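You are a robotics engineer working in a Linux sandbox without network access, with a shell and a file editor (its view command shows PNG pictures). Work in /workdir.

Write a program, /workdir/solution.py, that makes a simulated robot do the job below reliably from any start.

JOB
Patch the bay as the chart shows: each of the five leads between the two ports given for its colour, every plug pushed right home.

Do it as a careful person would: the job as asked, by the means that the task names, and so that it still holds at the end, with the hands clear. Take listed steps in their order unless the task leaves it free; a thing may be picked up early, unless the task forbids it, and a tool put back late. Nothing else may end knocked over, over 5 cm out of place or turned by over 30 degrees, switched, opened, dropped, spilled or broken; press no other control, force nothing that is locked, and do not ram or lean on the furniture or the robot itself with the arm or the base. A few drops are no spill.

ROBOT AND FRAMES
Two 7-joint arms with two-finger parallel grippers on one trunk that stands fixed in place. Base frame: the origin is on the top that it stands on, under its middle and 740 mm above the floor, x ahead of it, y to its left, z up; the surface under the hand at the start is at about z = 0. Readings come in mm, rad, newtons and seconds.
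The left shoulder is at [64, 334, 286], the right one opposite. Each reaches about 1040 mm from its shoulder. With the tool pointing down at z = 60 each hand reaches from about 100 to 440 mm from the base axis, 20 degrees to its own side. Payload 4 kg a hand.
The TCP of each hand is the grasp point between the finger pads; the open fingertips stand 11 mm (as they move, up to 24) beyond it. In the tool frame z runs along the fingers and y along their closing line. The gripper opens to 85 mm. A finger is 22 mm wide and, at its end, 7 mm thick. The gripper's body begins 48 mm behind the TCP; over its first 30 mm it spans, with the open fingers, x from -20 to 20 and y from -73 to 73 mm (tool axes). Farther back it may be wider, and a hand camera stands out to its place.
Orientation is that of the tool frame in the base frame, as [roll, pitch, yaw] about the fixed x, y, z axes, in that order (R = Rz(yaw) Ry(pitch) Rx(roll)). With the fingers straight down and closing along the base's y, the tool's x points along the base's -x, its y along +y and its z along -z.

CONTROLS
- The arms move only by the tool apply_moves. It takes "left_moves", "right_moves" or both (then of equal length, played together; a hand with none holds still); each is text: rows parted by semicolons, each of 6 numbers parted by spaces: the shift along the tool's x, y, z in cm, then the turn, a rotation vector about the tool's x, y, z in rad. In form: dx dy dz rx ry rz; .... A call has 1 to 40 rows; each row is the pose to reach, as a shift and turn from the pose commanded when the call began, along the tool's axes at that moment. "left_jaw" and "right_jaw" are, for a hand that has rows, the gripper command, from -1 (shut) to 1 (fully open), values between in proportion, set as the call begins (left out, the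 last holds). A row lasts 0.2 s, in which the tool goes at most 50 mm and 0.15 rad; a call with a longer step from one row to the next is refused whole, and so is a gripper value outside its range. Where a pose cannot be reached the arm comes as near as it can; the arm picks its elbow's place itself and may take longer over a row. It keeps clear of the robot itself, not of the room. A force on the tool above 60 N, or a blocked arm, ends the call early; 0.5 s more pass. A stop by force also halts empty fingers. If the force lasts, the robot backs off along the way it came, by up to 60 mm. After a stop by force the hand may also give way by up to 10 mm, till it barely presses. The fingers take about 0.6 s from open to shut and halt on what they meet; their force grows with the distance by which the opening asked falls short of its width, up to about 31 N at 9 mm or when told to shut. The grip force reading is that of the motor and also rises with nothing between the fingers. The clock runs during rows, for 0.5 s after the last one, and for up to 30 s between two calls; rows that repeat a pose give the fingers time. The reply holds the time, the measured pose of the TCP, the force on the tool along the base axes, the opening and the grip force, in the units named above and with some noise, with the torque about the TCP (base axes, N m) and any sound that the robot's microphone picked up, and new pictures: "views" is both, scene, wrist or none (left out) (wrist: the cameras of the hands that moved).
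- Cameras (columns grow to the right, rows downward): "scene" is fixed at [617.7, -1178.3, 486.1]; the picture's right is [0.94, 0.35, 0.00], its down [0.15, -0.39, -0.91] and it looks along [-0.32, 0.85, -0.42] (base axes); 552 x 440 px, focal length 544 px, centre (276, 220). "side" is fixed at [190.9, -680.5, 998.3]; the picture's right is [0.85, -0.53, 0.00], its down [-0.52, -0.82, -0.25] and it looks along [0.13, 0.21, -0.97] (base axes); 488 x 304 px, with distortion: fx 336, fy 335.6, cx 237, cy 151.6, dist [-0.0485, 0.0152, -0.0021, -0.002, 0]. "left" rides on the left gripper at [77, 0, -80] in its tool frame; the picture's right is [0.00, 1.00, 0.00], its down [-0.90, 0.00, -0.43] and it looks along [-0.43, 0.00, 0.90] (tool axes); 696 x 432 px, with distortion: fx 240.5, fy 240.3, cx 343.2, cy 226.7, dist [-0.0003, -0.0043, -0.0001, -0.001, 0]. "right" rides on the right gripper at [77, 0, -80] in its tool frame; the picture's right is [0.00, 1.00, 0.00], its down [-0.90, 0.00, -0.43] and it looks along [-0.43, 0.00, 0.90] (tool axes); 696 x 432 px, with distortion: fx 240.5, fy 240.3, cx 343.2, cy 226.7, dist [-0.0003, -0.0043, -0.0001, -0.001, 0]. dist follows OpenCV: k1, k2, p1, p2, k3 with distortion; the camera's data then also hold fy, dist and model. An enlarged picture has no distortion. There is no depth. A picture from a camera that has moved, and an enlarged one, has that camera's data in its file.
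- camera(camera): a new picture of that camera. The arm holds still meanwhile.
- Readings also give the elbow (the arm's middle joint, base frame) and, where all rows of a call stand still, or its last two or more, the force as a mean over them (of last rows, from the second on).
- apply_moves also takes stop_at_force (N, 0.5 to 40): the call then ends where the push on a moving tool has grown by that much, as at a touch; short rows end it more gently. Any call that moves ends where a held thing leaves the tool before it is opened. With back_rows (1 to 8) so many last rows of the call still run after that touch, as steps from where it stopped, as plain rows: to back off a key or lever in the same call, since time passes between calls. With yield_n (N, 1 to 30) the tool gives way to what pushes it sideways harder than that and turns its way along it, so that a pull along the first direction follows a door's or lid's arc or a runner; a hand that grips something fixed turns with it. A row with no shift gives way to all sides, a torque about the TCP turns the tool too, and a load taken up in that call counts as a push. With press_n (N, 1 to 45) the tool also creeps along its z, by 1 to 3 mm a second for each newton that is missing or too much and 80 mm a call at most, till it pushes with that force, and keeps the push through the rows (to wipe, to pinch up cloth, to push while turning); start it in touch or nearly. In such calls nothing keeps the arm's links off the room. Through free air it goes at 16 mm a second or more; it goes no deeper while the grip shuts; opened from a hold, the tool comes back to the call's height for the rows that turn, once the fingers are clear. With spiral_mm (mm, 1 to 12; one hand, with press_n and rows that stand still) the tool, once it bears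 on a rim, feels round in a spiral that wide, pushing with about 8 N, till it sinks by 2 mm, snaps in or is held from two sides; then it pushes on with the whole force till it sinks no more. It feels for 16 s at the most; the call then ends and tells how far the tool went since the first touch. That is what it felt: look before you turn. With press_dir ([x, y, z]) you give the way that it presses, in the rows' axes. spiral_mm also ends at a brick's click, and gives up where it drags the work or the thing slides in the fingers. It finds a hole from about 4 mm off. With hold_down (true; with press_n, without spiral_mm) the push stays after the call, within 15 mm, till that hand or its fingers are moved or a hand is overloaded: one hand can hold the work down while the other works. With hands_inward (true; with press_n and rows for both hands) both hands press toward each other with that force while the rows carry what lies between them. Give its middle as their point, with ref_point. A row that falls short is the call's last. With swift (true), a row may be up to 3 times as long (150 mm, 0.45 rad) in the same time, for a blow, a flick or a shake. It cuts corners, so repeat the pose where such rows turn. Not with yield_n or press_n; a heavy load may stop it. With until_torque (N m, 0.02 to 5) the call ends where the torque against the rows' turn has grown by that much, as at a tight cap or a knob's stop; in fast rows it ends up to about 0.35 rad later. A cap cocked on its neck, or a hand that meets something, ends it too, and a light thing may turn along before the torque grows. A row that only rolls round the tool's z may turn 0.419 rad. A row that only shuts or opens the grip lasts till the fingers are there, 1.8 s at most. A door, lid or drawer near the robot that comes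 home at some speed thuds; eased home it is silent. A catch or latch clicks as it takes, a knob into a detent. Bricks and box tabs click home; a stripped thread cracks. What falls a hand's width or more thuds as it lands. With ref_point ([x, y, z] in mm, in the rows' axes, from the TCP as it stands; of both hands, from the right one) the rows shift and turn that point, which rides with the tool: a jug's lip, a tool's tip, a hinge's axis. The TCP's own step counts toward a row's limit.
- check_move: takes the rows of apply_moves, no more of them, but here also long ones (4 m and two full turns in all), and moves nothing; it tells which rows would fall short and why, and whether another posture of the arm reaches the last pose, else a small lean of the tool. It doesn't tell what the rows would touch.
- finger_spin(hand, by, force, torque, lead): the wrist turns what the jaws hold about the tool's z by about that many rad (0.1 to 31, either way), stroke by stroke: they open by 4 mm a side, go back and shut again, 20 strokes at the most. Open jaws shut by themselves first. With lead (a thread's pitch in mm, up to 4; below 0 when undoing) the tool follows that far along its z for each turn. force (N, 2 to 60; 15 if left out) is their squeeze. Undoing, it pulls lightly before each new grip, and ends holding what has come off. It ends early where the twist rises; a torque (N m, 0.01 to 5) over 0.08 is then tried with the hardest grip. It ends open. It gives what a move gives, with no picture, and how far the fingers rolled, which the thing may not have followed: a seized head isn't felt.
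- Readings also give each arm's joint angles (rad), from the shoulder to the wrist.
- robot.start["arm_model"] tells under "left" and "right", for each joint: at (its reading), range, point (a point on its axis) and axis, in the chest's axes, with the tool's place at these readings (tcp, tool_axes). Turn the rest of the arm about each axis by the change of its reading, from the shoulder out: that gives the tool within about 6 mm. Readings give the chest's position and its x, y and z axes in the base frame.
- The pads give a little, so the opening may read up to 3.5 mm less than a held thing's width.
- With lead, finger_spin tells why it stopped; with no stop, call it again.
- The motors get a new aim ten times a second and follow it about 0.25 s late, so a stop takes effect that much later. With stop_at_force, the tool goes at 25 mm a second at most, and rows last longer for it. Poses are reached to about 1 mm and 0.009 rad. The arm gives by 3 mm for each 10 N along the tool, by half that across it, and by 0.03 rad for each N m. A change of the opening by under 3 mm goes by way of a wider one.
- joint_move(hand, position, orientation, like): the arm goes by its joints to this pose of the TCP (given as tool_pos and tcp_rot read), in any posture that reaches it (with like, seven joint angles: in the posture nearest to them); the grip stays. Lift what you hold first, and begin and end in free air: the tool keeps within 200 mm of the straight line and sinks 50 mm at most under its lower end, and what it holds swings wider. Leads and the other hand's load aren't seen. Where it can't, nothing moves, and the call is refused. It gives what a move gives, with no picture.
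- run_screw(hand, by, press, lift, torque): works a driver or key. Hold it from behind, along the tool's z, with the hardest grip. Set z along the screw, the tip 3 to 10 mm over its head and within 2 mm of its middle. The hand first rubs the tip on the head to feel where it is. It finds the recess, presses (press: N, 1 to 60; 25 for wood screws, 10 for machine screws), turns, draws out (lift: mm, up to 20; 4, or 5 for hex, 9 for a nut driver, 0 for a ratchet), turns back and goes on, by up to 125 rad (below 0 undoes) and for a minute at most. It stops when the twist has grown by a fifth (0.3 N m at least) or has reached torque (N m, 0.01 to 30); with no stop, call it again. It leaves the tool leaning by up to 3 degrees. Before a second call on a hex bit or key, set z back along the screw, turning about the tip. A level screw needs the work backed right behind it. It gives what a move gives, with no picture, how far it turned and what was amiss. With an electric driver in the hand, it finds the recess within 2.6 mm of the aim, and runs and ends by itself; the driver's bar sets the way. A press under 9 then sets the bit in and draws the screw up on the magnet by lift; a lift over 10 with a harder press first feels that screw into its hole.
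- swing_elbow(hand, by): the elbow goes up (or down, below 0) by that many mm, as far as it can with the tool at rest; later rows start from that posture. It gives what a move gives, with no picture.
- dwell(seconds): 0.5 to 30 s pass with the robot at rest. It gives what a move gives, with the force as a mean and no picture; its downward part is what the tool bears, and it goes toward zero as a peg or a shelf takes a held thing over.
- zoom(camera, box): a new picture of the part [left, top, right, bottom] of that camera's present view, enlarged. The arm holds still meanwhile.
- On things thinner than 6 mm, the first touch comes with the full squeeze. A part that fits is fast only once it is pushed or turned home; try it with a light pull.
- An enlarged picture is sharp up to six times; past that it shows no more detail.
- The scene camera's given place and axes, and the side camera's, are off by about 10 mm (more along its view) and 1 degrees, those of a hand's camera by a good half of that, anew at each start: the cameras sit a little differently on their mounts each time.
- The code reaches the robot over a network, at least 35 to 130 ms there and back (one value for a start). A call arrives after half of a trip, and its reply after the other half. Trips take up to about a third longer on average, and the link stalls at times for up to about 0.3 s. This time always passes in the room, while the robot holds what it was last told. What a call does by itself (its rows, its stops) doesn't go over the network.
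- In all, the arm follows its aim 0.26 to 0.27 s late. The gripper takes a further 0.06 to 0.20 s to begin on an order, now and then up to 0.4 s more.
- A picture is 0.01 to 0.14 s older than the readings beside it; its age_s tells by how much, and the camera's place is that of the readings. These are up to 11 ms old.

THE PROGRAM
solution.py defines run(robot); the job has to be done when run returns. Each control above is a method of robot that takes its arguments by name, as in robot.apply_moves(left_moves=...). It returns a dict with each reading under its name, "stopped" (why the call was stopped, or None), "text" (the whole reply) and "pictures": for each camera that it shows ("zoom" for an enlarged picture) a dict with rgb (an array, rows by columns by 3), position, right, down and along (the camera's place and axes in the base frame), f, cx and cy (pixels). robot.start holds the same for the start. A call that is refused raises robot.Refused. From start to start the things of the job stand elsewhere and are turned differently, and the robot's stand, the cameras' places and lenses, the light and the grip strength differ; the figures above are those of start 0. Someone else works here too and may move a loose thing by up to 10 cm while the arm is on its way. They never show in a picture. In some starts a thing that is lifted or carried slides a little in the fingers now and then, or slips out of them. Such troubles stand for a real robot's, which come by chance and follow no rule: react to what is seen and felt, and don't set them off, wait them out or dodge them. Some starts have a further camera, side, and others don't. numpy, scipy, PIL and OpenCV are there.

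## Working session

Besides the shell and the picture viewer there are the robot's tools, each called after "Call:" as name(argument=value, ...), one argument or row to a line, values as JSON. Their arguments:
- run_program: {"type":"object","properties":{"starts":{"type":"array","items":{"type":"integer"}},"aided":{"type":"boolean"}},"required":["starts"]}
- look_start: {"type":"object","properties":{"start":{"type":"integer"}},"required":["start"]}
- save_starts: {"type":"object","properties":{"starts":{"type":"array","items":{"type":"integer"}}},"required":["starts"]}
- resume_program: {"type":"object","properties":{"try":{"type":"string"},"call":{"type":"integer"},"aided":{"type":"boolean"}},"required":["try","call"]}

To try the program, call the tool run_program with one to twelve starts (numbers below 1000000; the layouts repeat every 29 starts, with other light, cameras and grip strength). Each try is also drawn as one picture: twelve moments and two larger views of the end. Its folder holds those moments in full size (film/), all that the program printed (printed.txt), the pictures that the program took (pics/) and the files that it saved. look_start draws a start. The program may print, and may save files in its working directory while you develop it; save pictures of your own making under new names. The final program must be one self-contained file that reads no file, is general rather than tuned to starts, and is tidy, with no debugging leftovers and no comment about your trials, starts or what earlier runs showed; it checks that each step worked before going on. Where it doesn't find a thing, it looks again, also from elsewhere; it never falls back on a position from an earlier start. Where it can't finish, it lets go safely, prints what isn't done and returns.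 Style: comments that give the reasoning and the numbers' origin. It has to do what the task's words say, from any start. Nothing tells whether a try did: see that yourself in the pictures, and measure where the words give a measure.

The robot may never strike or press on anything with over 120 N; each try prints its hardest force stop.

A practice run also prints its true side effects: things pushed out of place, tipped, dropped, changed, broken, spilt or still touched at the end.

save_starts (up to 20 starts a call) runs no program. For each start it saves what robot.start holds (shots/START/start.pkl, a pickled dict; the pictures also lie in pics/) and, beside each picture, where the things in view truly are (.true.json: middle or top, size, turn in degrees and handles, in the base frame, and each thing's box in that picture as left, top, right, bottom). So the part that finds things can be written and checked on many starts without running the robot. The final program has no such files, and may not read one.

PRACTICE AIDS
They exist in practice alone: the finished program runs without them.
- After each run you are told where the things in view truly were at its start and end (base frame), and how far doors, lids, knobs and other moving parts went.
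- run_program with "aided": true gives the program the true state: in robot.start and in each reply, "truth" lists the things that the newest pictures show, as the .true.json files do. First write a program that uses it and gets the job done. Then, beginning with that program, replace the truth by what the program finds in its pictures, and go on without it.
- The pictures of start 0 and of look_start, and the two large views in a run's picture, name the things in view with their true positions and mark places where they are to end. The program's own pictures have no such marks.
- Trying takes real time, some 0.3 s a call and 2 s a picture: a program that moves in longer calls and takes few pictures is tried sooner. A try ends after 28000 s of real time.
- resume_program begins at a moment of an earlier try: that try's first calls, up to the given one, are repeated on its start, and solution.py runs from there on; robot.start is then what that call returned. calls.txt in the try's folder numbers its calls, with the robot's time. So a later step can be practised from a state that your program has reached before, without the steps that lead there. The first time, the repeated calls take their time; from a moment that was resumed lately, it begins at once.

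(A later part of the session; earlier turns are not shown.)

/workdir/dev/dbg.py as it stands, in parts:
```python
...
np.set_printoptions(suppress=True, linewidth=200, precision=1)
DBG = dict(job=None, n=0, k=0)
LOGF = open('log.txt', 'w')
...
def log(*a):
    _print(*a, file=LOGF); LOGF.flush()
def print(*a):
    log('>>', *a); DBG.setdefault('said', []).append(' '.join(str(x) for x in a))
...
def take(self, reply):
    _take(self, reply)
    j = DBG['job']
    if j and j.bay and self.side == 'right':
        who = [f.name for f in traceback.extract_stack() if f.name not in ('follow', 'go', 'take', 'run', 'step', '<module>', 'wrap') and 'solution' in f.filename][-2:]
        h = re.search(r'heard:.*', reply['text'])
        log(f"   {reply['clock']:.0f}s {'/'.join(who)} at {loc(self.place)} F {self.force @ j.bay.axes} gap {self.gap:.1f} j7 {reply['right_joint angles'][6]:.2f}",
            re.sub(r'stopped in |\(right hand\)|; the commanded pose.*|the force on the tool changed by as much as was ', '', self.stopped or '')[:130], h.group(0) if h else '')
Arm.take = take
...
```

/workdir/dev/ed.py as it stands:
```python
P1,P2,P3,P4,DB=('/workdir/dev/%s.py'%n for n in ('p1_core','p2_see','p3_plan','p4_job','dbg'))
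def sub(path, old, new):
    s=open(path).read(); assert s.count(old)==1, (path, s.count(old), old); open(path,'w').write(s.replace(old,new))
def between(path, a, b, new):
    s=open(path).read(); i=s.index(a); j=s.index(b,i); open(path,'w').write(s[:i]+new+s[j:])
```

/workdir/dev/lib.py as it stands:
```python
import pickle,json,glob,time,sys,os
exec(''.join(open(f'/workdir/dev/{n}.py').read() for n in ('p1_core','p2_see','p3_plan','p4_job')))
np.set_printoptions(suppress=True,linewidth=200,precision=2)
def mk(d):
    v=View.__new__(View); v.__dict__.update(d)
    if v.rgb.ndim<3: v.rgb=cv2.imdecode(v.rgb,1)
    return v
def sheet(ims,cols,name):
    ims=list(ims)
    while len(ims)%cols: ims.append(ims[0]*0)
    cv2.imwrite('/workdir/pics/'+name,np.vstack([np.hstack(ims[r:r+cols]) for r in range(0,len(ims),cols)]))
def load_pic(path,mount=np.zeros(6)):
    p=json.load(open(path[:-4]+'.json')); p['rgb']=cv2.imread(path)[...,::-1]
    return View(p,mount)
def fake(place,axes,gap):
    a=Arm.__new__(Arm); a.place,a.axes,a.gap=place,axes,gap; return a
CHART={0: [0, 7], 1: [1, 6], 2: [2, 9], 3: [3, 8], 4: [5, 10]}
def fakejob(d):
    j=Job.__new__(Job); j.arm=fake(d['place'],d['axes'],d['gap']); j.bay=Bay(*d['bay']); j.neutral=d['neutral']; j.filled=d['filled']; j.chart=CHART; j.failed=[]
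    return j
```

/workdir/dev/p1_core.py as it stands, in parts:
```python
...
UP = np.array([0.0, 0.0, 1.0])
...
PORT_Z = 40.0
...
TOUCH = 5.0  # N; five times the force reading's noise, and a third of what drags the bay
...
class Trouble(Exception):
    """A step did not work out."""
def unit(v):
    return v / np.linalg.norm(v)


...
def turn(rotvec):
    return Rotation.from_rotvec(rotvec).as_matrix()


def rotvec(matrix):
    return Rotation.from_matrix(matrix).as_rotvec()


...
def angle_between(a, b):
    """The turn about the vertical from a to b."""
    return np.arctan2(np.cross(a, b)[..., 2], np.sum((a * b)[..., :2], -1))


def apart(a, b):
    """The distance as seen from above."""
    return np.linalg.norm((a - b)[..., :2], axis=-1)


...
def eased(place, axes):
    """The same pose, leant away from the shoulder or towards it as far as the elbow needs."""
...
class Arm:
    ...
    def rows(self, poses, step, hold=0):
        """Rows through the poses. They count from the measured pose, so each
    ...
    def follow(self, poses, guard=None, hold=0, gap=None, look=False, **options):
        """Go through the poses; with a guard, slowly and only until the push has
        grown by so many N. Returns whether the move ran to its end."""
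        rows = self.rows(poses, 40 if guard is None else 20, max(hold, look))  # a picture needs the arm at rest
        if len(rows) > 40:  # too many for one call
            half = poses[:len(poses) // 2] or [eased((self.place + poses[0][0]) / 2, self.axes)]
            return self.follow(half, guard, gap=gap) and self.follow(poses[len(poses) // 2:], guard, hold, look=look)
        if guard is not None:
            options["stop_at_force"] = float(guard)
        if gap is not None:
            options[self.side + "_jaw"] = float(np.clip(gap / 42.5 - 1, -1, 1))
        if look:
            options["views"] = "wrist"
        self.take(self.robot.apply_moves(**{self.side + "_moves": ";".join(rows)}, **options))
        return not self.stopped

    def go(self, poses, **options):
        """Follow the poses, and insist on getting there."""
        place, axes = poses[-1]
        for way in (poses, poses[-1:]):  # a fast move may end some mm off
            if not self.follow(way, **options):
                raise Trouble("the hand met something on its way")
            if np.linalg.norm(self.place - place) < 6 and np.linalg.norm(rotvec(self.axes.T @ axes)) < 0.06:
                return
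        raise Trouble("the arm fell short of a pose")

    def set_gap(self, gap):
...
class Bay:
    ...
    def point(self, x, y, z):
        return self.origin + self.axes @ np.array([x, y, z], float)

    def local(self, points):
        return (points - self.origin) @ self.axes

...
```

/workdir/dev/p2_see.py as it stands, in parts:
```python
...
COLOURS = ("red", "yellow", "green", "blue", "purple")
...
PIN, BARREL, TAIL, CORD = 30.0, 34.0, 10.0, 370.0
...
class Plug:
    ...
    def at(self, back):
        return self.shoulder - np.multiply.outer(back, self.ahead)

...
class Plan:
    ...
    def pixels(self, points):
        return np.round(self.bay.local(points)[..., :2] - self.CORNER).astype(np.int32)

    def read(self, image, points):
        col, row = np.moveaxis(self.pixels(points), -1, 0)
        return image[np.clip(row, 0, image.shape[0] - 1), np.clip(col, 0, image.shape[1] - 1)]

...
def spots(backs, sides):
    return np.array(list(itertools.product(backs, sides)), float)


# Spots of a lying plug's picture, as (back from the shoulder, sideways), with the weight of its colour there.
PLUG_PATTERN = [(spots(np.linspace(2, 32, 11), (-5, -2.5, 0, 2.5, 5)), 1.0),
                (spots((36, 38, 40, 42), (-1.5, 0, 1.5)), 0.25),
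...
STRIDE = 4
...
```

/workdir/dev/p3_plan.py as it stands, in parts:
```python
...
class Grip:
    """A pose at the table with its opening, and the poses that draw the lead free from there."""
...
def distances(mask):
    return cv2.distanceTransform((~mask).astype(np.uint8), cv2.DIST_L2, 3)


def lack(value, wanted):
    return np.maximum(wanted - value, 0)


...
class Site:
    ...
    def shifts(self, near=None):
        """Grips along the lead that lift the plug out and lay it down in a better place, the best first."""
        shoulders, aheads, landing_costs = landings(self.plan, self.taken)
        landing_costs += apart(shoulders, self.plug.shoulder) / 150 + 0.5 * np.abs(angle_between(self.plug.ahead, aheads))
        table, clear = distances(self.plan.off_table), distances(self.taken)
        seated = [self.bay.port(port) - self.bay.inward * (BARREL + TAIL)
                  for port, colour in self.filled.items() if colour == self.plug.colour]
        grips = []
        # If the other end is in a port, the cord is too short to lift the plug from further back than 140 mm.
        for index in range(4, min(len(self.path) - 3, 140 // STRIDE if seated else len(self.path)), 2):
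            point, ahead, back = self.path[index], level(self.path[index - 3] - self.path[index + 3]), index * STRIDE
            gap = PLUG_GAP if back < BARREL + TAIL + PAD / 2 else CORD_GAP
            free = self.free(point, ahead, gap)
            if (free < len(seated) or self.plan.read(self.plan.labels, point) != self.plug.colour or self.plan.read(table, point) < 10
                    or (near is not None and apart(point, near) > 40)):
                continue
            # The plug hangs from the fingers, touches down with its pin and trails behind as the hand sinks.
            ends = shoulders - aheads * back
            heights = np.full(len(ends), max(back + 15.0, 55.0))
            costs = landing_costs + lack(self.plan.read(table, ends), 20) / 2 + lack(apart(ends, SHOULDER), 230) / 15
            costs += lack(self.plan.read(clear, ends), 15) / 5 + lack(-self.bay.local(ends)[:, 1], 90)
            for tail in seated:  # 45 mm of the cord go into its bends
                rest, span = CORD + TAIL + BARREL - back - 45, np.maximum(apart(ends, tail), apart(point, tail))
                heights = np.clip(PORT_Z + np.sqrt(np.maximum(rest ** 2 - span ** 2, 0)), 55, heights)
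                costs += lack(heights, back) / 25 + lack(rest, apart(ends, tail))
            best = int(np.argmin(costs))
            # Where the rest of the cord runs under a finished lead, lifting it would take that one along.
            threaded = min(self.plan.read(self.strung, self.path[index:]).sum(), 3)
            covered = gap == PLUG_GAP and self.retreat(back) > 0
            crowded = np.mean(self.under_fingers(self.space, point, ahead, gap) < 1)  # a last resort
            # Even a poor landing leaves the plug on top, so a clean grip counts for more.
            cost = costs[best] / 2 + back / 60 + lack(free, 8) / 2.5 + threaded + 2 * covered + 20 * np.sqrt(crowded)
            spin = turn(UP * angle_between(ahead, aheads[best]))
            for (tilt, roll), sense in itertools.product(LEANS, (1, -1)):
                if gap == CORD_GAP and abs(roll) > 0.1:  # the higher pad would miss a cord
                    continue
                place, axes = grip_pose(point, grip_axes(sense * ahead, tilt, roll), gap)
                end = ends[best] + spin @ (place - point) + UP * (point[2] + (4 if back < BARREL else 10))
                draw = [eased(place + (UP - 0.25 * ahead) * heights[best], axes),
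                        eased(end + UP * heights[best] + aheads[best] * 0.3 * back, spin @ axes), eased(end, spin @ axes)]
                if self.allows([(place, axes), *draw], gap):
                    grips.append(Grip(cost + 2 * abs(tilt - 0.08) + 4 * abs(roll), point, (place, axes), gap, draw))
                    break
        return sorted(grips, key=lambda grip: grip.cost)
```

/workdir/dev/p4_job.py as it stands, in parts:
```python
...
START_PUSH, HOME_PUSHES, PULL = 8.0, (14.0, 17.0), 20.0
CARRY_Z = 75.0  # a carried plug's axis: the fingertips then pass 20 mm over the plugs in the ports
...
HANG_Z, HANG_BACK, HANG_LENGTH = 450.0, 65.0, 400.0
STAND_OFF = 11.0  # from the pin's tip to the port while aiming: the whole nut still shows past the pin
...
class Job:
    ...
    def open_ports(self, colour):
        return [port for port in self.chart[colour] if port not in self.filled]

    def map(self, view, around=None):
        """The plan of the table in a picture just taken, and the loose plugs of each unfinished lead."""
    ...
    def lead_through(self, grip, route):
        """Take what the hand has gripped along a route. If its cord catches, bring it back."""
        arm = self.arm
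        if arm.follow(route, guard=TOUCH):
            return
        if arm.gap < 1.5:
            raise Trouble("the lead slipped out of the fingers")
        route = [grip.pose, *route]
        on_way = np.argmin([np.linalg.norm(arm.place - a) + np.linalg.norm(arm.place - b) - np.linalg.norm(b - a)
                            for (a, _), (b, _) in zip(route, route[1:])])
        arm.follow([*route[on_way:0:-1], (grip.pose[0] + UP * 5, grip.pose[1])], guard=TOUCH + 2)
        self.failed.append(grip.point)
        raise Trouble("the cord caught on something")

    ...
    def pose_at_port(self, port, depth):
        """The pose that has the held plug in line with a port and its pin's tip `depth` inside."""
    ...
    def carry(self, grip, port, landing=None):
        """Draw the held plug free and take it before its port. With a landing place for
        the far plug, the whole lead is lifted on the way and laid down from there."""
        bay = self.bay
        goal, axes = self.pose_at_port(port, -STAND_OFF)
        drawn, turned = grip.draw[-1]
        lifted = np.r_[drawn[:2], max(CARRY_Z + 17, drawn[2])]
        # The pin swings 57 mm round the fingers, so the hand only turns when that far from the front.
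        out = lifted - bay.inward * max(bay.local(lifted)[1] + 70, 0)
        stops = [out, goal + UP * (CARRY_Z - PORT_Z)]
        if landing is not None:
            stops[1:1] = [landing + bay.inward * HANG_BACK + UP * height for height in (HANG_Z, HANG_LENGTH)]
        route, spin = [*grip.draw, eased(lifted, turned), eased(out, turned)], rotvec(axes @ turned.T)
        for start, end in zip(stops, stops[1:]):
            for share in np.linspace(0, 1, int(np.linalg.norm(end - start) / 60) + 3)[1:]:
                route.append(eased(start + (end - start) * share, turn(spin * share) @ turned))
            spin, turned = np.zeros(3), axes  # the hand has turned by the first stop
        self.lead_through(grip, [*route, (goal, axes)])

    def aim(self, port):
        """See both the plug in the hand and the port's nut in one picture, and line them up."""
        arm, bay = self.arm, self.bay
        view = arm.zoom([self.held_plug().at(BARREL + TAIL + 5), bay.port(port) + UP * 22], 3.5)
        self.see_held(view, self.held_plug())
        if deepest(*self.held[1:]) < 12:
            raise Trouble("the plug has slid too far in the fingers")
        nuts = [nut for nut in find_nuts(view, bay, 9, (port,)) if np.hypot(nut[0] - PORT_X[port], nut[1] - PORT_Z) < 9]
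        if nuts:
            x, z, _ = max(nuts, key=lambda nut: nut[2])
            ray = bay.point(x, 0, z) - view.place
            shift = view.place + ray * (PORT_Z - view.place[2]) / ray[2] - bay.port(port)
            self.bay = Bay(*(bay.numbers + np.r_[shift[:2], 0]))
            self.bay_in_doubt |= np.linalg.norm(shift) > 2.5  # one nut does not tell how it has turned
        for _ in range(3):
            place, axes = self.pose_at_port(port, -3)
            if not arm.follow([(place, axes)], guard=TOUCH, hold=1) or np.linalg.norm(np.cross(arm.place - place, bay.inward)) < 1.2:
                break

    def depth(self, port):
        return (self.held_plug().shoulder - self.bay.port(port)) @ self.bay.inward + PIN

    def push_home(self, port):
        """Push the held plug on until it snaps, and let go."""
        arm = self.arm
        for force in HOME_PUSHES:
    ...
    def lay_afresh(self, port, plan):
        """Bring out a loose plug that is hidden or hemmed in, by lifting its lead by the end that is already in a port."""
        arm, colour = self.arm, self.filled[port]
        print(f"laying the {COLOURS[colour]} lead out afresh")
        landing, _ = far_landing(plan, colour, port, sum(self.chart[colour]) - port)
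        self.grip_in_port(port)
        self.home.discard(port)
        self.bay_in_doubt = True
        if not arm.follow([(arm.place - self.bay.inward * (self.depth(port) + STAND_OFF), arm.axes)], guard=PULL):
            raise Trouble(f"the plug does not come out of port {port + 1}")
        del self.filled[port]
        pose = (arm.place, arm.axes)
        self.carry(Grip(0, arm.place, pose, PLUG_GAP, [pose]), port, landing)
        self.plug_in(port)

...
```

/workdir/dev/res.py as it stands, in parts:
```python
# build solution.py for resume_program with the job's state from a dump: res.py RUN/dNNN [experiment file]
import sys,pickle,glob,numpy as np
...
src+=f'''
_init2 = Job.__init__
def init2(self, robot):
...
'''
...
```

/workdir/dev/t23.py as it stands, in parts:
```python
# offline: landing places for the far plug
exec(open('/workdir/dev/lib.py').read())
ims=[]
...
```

View /workdir/runs/013_start97/film.png

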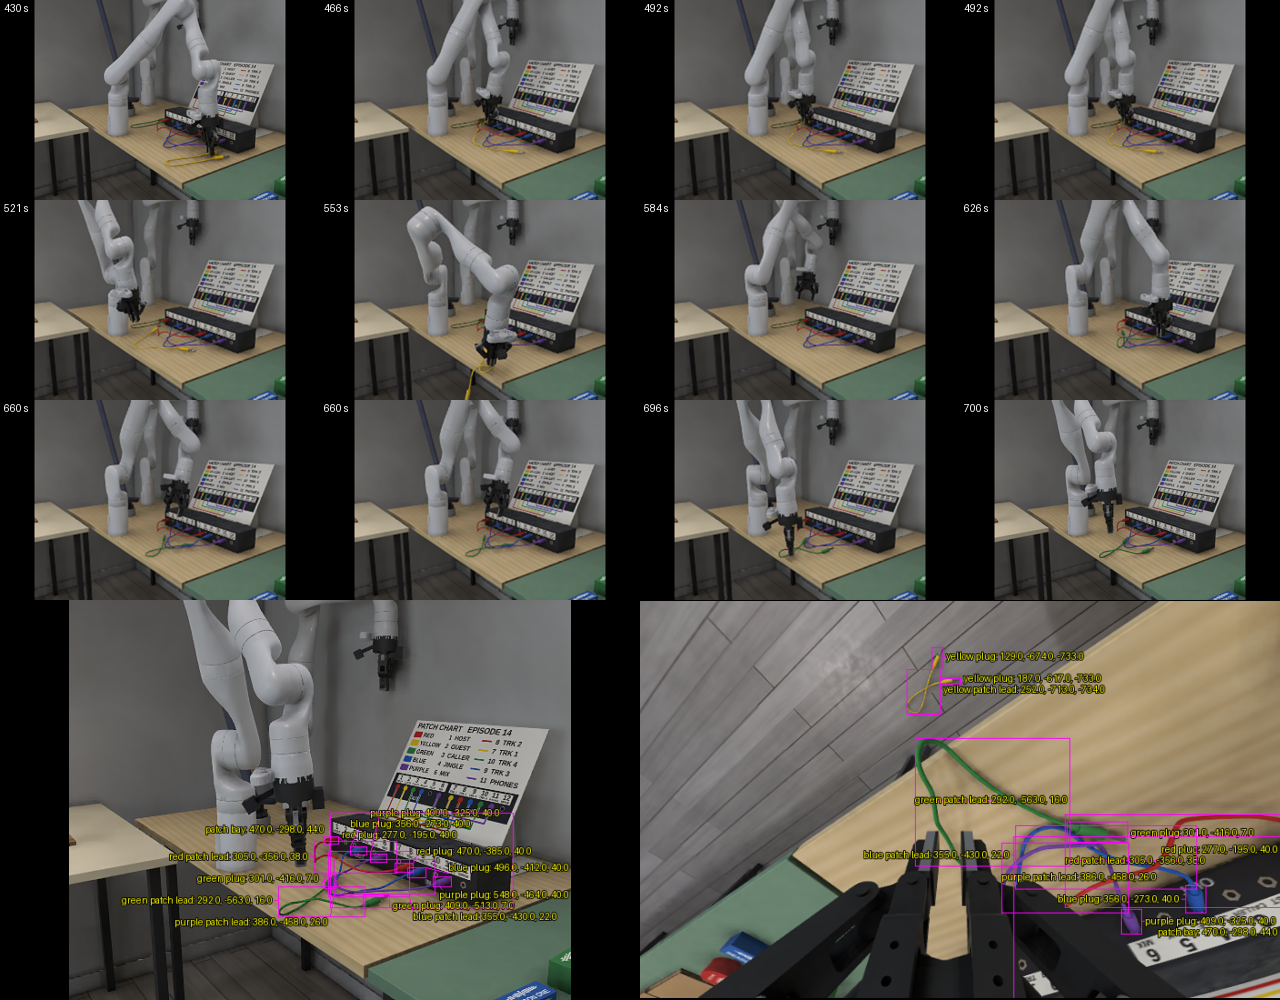

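```bash
cd /workdir; sed -n '9,14p' runs/013_start97/log.txt | cut -c1-200; sed -n '/no yellow plug/,$p' runs/013_start97/log.txt | tail -n +12 | grep -v 'set_gap\|look_from' | cut -c1-170 | head -24; sed -n '174,180p' runs/013_start97/calls.txt | cut -c1-200; ls runs/013_start97 | grep -v '^[sd][0-9]'
```

```text
   488s lay_afresh/grip_in_port at [-168.   -29.3   72.3] F [ 0.5 -1.1  0.6] gap 22.4 j7 -1.81  
   489s lay_afresh/grip_in_port at [-170.1  -28.5   56. ] F [-0.4  0.   0.1] gap 22.4 j7 -1.69  
   490s grip_in_port/set_gap at [-169.9  -28.4   55.9] F [ 1.8 -0.7  1.5] gap 14.1 j7 -1.69  
   492s _run/lay_afresh at [-169.9  -52.    56.3] F [ 0.5 -0.8  0.5] gap 14.1 j7 -2.11  heard: pop
   493s carry/lead_through at [-169.5  -51.6   59.3] F [-0.1 -0.6  2.6] gap 14.1 j7 -2.11 row 2 : asked 
   494s carry/lead_through at [-169.9  -53.4   59.2] F [ 1.2 -0.2 -2.2] gap 14.1 j7 -2.24  
MAP 14 survey green [-319.   54.    7.] hd -3 pitch 0.00 sc 1.50; green [-320.2   -4.     7. ] hd -177 pitch 0.00 sc 0.93
CHOOSE green ['green [-320.2   -4.     7. ] hd -177 pitch 0.00 sc 0.93', 'green [-319.   54.    7.] hd -3 pitch 0.00 sc 1.50'] 0
   584s look_down_on/hover at [-336.9   71.3  124.7] F [ 0.1 -0.2 -0.5] gap 84.8 j7 -3.06  
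MAP 15 look 
EXAMINE green [-318.1   54.9    6.7] hd -5 pitch 0.00 sc 0.92 path 232
GRIP [-320.3   31.     6.7] hd -6 tilt 0.08 roll 0.10 gap 22.0 cost 1.7 draw [[-318.0, 29.0, 34.0]]
FAR [-132. -223.    0.] cost 5.9
LIFT
   586s close_on/hover at [-317.6   30.5  126. ] F [-0.8  0.4 -0.5] gap 22.0 j7 -3.02  
   590s pick_up/close_on at [-317.3   29.3   45.2] F [-0.7 -1.3 -1. ] gap 22.0 j7 -2.66  
   592s pick_up/close_on at [-318.8   29.    26.3] F [-0.4  0.4  0.3] gap 22.0 j7 -2.63 row 1 : asked 
   593s pick_up/close_on at [-317.7   29.4   26.5] F [ 0.5 -0.1  0.9] gap 13.7 j7 -2.63  
HELD 16 [-24.7   0.1  21.3] pitch -0.034 yaw 0.005 sc 0.84 tip [-314.6   85.6    8.6]
   607s carry/lead_through at [-288.7  -85.5  155. ] F [ 0.3 -0.6  0. ] gap 13.7 j7 -2.36  
   608s carry/lead_through at [-288.6  -85.4  155. ] F [-0.1  0.1 -0.8] gap 13.7 j7 -2.36  
   609s carry/lead_through at [-287.7  -85.2  154.9] F [ 1.1  0.8 -0.2] gap 13.7 j7 -2.36  
HELD 17 [-25.6  -0.1  22. ] pitch -0.052 yaw 0.003 sc 0.83 tip [-284.3  -30.6  129.3]
   626s aim/aim at [ 95.6 -59.6  70.6] F [-0.1 -0.1 -0.2] gap 14.3 j7 -2.39 row 21 : asked 
AIM bay shift [0. 0. 0.] nuts []
   642s plug_in/press at [ 87.1 -54.5  69.3] F [-0.5 -5.7 -2.4] gap 14.2 j7 -2.45  
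PRESSED 9 8.0 tip [-10.7   1.6   7. ] room 38 -
   644s next_plug/plug_in at [ 92.  -54.9  70.7] F [-1.  -3.   1.7] gap 14.2 j7 -2.43 row 2 : asked 
>> the hand met something on its way
   649s _run/put_down at [  93.2 -122.5   30.1] F [-0.6  0.1  3.5] gap 14.2 j7 -2.35 row 7 : asked 
174 484.9 s apply_moves
175 487.6 s apply_moves
176 488.8 s apply_moves
177 490.4 s apply_moves
178 492.1 s apply_moves
179 493.4 s apply_moves
180 494.4 s apply_moves
calls.txt
film
film.png
log.txt
pics
printed.txt
solution.py
```

```bash
cd /workdir; cat > /tmp/e.py <<'EOF'
exec(open('/workdir/dev/ed.py').read())
sub(DB,'''[:130], h.group(0) if h else '')''','''[:130], h.group(0) if h else '',
            '' if self.stopped or reply['text'].startswith('clock') else 'TEXT ' + reply['text'].split('clock')[0][:260].replace('\\n', ' '))''')
EOF
python /tmp/e.py; cat > dev/exp6.py <<'EOF'
def _run(robot):
    job=Job(robot); arm,bay=job.arm,job.bay
    job.held=(2,np.array([-24.7,0.1,21.3]),unit(np.array([-1,0.005,0.034])))
    pose=(arm.place,arm.axes)
    fo=arm.follow
    def follow(poses,*a,**k):
        if len(poses)>3:
            t=robot.check_move(right_moves=';'.join(arm.rows(poses,1000)[:40]))['text']; log('CHECK',t[:900])
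        return fo(poses,*a,**k)
    arm.follow=follow
    job.carry(Grip(0,arm.place,pose,22,[(arm.place+UP*7,arm.axes)]),9,bay.point(-132,-223,0))
    log(robot.dwell(seconds=0.5)['text'])
EOF
python dev/res.py 013_start97/d016 exp6.py
```

```text
call 47
```

Call:
resume_program(
  try="013_start97",
  call=216,
)

```text
start 97: the program crashed; ended at 611 s after 10 calls; force stops 0; side effects: patch yellow a on the floor; patch yellow b on the floor; patch green a is still touched; patch green is still touched; picture: runs/014_start97/film.png
truly, at the start (base frame, mm): red patch lead middle [195.0, -448.0, 6.0]; red plug middle [227.0, -332.0, 7.0], turned 170.0 degrees; red plug middle [270.0, -343.0, 7.0], turned 143.0 degrees; yellow patch lead middle [414.0, -601.0, 3.0]; yellow plug middle [516.0, -521.0, 7.0], turned -62.0 degrees; yellow plug middle [537.0, -562.0, 7.0], turned -62.0 degrees; green patch lead middle [156.0, -178.0, 3.0]; green plug middle [238.0, -79.0, 7.0], turned -50.0 degrees; green plug middle [268.0, -114.0, 7.0], turned -50.0 degrees; blue patch lead middle [327.0, -566.0, 3.0]; blue plug middle [388.0, -452.0, 7.0], turned -38.0 degrees; blue plug middle [424.0, -480.0, 7.0], turned -38.0 degrees; purple patch lead middle [251.0, -504.0, 3.0]; purple plug middle [332.0, -404.0, 7.0], turned -45.0 degrees; purple plug middle [357.0, -433.0, 7.0], turned -48.0 degrees; patch chart middle [588.0, -123.0, 166.0], turned -45.0 degrees
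truly, at the end (base frame, mm): red patch lead middle [305.0, -356.0, 38.0]; red plug middle [277.0, -195.0, 40.0], turned -45.0 degrees; red plug middle [470.0, -386.0, 40.0], turned 135.0 degrees; yellow patch lead middle [252.0, -713.0, -734.0]; yellow plug middle [129.0, -674.0, -733.0], turned 72.0 degrees; green patch lead middle [134.0, -250.0, 45.0]; green plug middle [180.0, -185.0, 133.0], turned -49.0 degrees; green plug middle [239.0, -144.0, 7.0], turned -38.0 degrees; blue patch lead middle [353.0, -429.0, 23.0]; blue plug middle [356.0, -273.0, 40.0], turned -44.0 degrees; blue plug middle [496.0, -412.0, 40.0], turned -45.0 degrees; purple patch lead middle [386.0, -457.0, 27.0]; purple plug middle [409.0, -325.0, 40.0], turned -45.0 degrees; purple plug middle [548.0, -464.0, 40.0], turned -45.0 degrees; patch bay middle [470.0, -298.0, 44.0], turned -45.0 degrees; patch chart middle [588.0, -123.0, 166.0], turned -45.0 degrees
Traceback (most recent call last):
  File "solution.py", line 1605, in run
    said = [s for s in DBG['said'] if not s.startswith('chart') and 'put into' not in s]
                       ~~~^^^^^^^^
KeyError: 'said'
```

```bash
cd /workdir; cut -c1-900 runs/014_start97/log.txt
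```

```text
   594s _run/init2 at [-317.3   29.3   26.2] F [0.  0.3 0.6] gap 13.8 j7 -2.63   
CHECK right hand would fall short: row 6, 7, 8, 9, 10, 11, 12, 13, 14, 15, 16, 17, 18, 19, 20, 21, 22 (row 6: the arm would meet the robot's body; short by 5.0 mm and 0.017 rad; another posture of the arm reaches the last pose)
CHECK right hand would fall short: row 6, 7, 8, 9, 10, 11, 12, 13 (row 6: the arm would meet the robot's body; short by 5.0 mm and 0.017 rad; another posture of the arm reaches the last pose)
   608s carry/lead_through at [-286.8  -84.8  154.5] F [-0.7 -0.6 -0.5] gap 13.8 j7 -2.39   
CHECK right hand would fall short: row 1, 2, 3, 4, 5, 6, 7, 8, 9, 10 (row 1: the arm would meet the robot's body; short by 320.0 mm and 0.122 rad; another posture of the arm reaches the last pose)
CHECK right hand would fall short: row 1, 2, 3, 4, 5 (row 1: the arm would meet the robot's body; short by 320.0 mm and 0.122 rad; another posture of the arm reaches the last pose)
   609s carry/lead_through at [-286.8  -84.8  154.4] F [ 0.5  0.5 -0.2] gap 13.8 j7 -2.39   
CHECK right hand would fall short: row 1, 2, 3, 4 (row 1: the arm would meet the robot's body; short by 303.0 mm and 0.122 rad; another posture of the arm reaches the last pose)
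   610s carry/lead_through at [-286.1  -84.6  154.4] F [ 0.9 -0.2  0.6] gap 13.8 j7 -2.39   
clock: 610.9
left_tool_pos: [375.1, 171.7, 424.1]
left_tcp_rot: [-3.115, -0.002, 3.105]
left_wrist_force: [-0.5, -0.2, 0.0]
left_mean force: [-0.2, -0.51, -0.14]
left_wrist_torque: [0.02, 0.02, 0.01]
left_finger_gap: 85.3
left_grip_force: 0.0
left_joint angles: [0.49, 0.087, 0.058, 1.393, -0.031, 1.655, 2.742]
left_elbow: [94.4, 318.7, 705.0]
right_tool_pos: [168.1, -196.3, 154.4]
right_tcp_rot: [3.089, -0.035, -2.431]
right_wrist_force: [0.3, 0.0, 0.0]
right_mean force: [-0.23, -0.06, -0.36]
right_wrist_torque: [0.04, -0.08, -0.02]
right_finger_gap: 13.8
right_grip_force: 36.0
right_joint angles: [2.354, 0.401, 2.025, 2.527, -0.501, 0.918, -2.388]
right_elbow: [-50.5, -203.0, 671.0]
chest position: [0.2, -0.1, 285.8]
chest axes: [[1.0, 0.0, 0.0], [0.0, 1.0, 0.0], [0.0, 0.0, 1.0]]
stops so far: 1
```

```bash
cd /workdir; cat > /tmp/e.py <<'EOF'
exec(open('/workdir/dev/ed.py').read())
sub(DB,"DBG = dict(job=None, n=0, k=0)","DBG = dict(job=None, n=0, k=0, said=[])")
sub(DB,''',
            '' if self.stopped or reply['text'].startswith('clock') else 'TEXT ' + reply['text'].split('clock')[0][:260].replace('\\n', ' '))''',')')
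sub(P1,'''            if np.linalg.norm(self.place - place) < 6 and np.linalg.norm(rotvec(self.axes.T @ axes)) < 0.06:
                return
        raise Trouble("the arm fell short of a pose")
''','''            if self.is_at(*poses[-1]):
                return
        raise Trouble("the arm fell short of a pose")

    def is_at(self, place, axes):
        """The arm stops short without a word where it would meet the robot's body."""
        return np.linalg.norm(self.place - place) < 6 and np.linalg.norm(rotvec(self.axes.T @ axes)) < 0.06
''')
sub(P1,'''        place, axes = poses[-1]
        for way in''','''        for way in''')
sub(P1,'''            return self.follow(half, guard, gap=gap) and self.follow(poses[len(poses) // 2:], guard, hold, look=look)''',
'''            return (self.follow(half, guard, gap=gap) and np.linalg.norm(self.place - half[-1][0]) < 25
                    and self.follow(poses[len(poses) // 2:], guard, hold, look=look))''')
sub(P4,'''        """Take what the hand has gripped along a route. If its cord catches, bring it back."""
        arm = self.arm
        if arm.follow(route, guard=TOUCH):
            return''','''        """Take what the hand has gripped along a route. If it does not get through, bring it back."""
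        arm = self.arm
        if arm.follow(route, guard=TOUCH) and arm.is_at(*route[-1]):
            return''')
sub(P4,'''raise Trouble("the cord caught on something")''','''raise Trouble("the lead could not be taken all the way")''')
between(P4,'''        # The pin swings 57 mm round''','''        self.lead_through(grip, [*route, (goal, axes)])''','''        if landing is None:  # the pin swings 57 mm round the fingers, so the hand only turns when that far from the front
            stops = [lifted - bay.inward * max(bay.local(lifted)[1] + 70, 0)]
        else:
            stops = [np.r_[lifted[:2], HANG_Z], *(landing + bay.inward * HANG_BACK + UP * z for z in (HANG_Z, HANG_LENGTH))]
        stops = [lifted, *stops, goal + UP * (CARRY_Z - PORT_Z)]
        route, spin = [*grip.draw, eased(lifted, turned)], rotvec(axes @ turned.T)
        for leg, (start, end) in enumerate(zip(stops, stops[1:])):
            for share in np.linspace(0, 1, int(np.linalg.norm(end - start) / 60) + 3)[1:]:
                swing = turn(spin * np.clip(leg - 1 + share, 0, 1))  # the hand turns on the second leg
                route.append(eased(start + (end - start) * share, swing @ turned))
''')
between(P4,'''        for _ in range(3):
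            place, axes = self.pose_at_port(port, -3)''','''    def depth(self''','''        place, axes = self.pose_at_port(port, -3)
        for _ in range(3):
            free = arm.follow([(place, axes)], guard=TOUCH, hold=1)
            miss = np.linalg.norm(np.cross(arm.place - place, bay.inward))
            if miss < 1.2 or not free:
                break
        if miss > 4:  # further than the push can feel its way
            raise Trouble(f"the plug could not be lined up with port {port + 1}")

''')
sub(P4,'''        if not arm.follow([(arm.place - self.bay.inward * (self.depth(port) + STAND_OFF), arm.axes)], guard=PULL):
            raise''','''        arm.follow([eased(arm.place - self.bay.inward * out, arm.axes) for out in (12, 24, PIN + STAND_OFF)], guard=PULL)
        if self.depth(port) > 0:
            raise''')
sub(P3,'''        table, clear = distances(self.plan.off_table), distances(self.taken)''','''        table, clear = distances(self.plan.off_table | ~self.plan.known), distances(self.taken)''')
between(P3,'''        grips = []
        # If the other end is in a port''','''            point, ahead, back = self.path''','''        # A loose lead that is let go near the table's edge slides off; one that hangs from a port cannot.
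        margin, grips = 15 if seated else 60, []
        for index in range(4, min(len(self.path) - 3, 140 // STRIDE), 2):  # from further back, the other end would rise too
''')
sub(P3,'''            if (free < len(seated) or self.plan.read(self.plan.labels, point) != self.plug.colour or self.plan.read(table, point) < 10
                    or (near is not None and apart(point, near) > 40)):''','''            if (free < len(seated) or self.plan.read(self.plan.labels, point) != self.plug.colour
                    or self.plan.read(table, point) < 10 or (near is not None and apart(point, near) > 40)):''')
sub(P3,"landing_costs + lack(self.plan.read(table, ends), 20) / 2 +","landing_costs + lack(self.plan.read(table, ends), margin) +")
sub(P3,'''                draw = [eased(place + (UP - 0.25 * ahead) * heights[best], axes),''','''                draw = [eased(place + UP * heights[best] - ahead * backwards, axes),''')
sub(P3,'''            spin = turn(UP * angle_between(ahead, aheads[best]))
''','''            spin = turn(UP * angle_between(ahead, aheads[best]))
            backwards = np.clip(self.plan.read(table, point) - margin, 0, heights[best] / 4)
''')
sub(P2,'''PLUG_PATTERN = [(spots(np.linspace(2, 32, 11), (-5, -2.5, 0, 2.5, 5)), 1.0),''','''PLUG_PATTERN = [(spots(np.linspace(2, 32, 11), (-5, 5)), 0.65),  # the barrel's flanks, which a cord lacks
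                (spots(np.linspace(2, 32, 11), (-2, 2)), 0.35),''')
EOF
python /tmp/e.py; cat > dev/t24.py <<'EOF'
# offline: doubtful plug candidates
exec(open('/workdir/dev/lib.py').read())
ims=[]; n=0
for f in sorted(glob.glob('/workdir/runs/01[013]_*/d*_survey.pkl'))[::2]:
    d=pickle.load(open(f,'rb')); j=fakejob(d); plan,plugs=j.map(mk(d['view']))
    for c,l in plugs.items():
        n+=len(j.open_ports(c))-len(l)
        for p in l:
            if p.score<1.15:
                im=plan.rgb[...,::-1].copy(); cv2.polylines(im,[plan.pixels(p.at(np.array([-30,0])))],False,(255,255,255)); x,y=plan.pixels(p.at(10))
                im=cv2.getRectSubPix(im,(110,110),(float(x),float(y)))[::-1].copy(); cv2.putText(im,'%s %.2f'%(COLOURS[c][0],p.score),(2,12),0,0.45,(0,0,0),1); ims.append((p.score,im))
ims.sort(key=lambda t:t[0]); print(len(ims),'missing',n); sheet([i for _,i in ims][:60],12,'a.png')
EOF
python dev/t24.py
```

```text
68 missing 16
```

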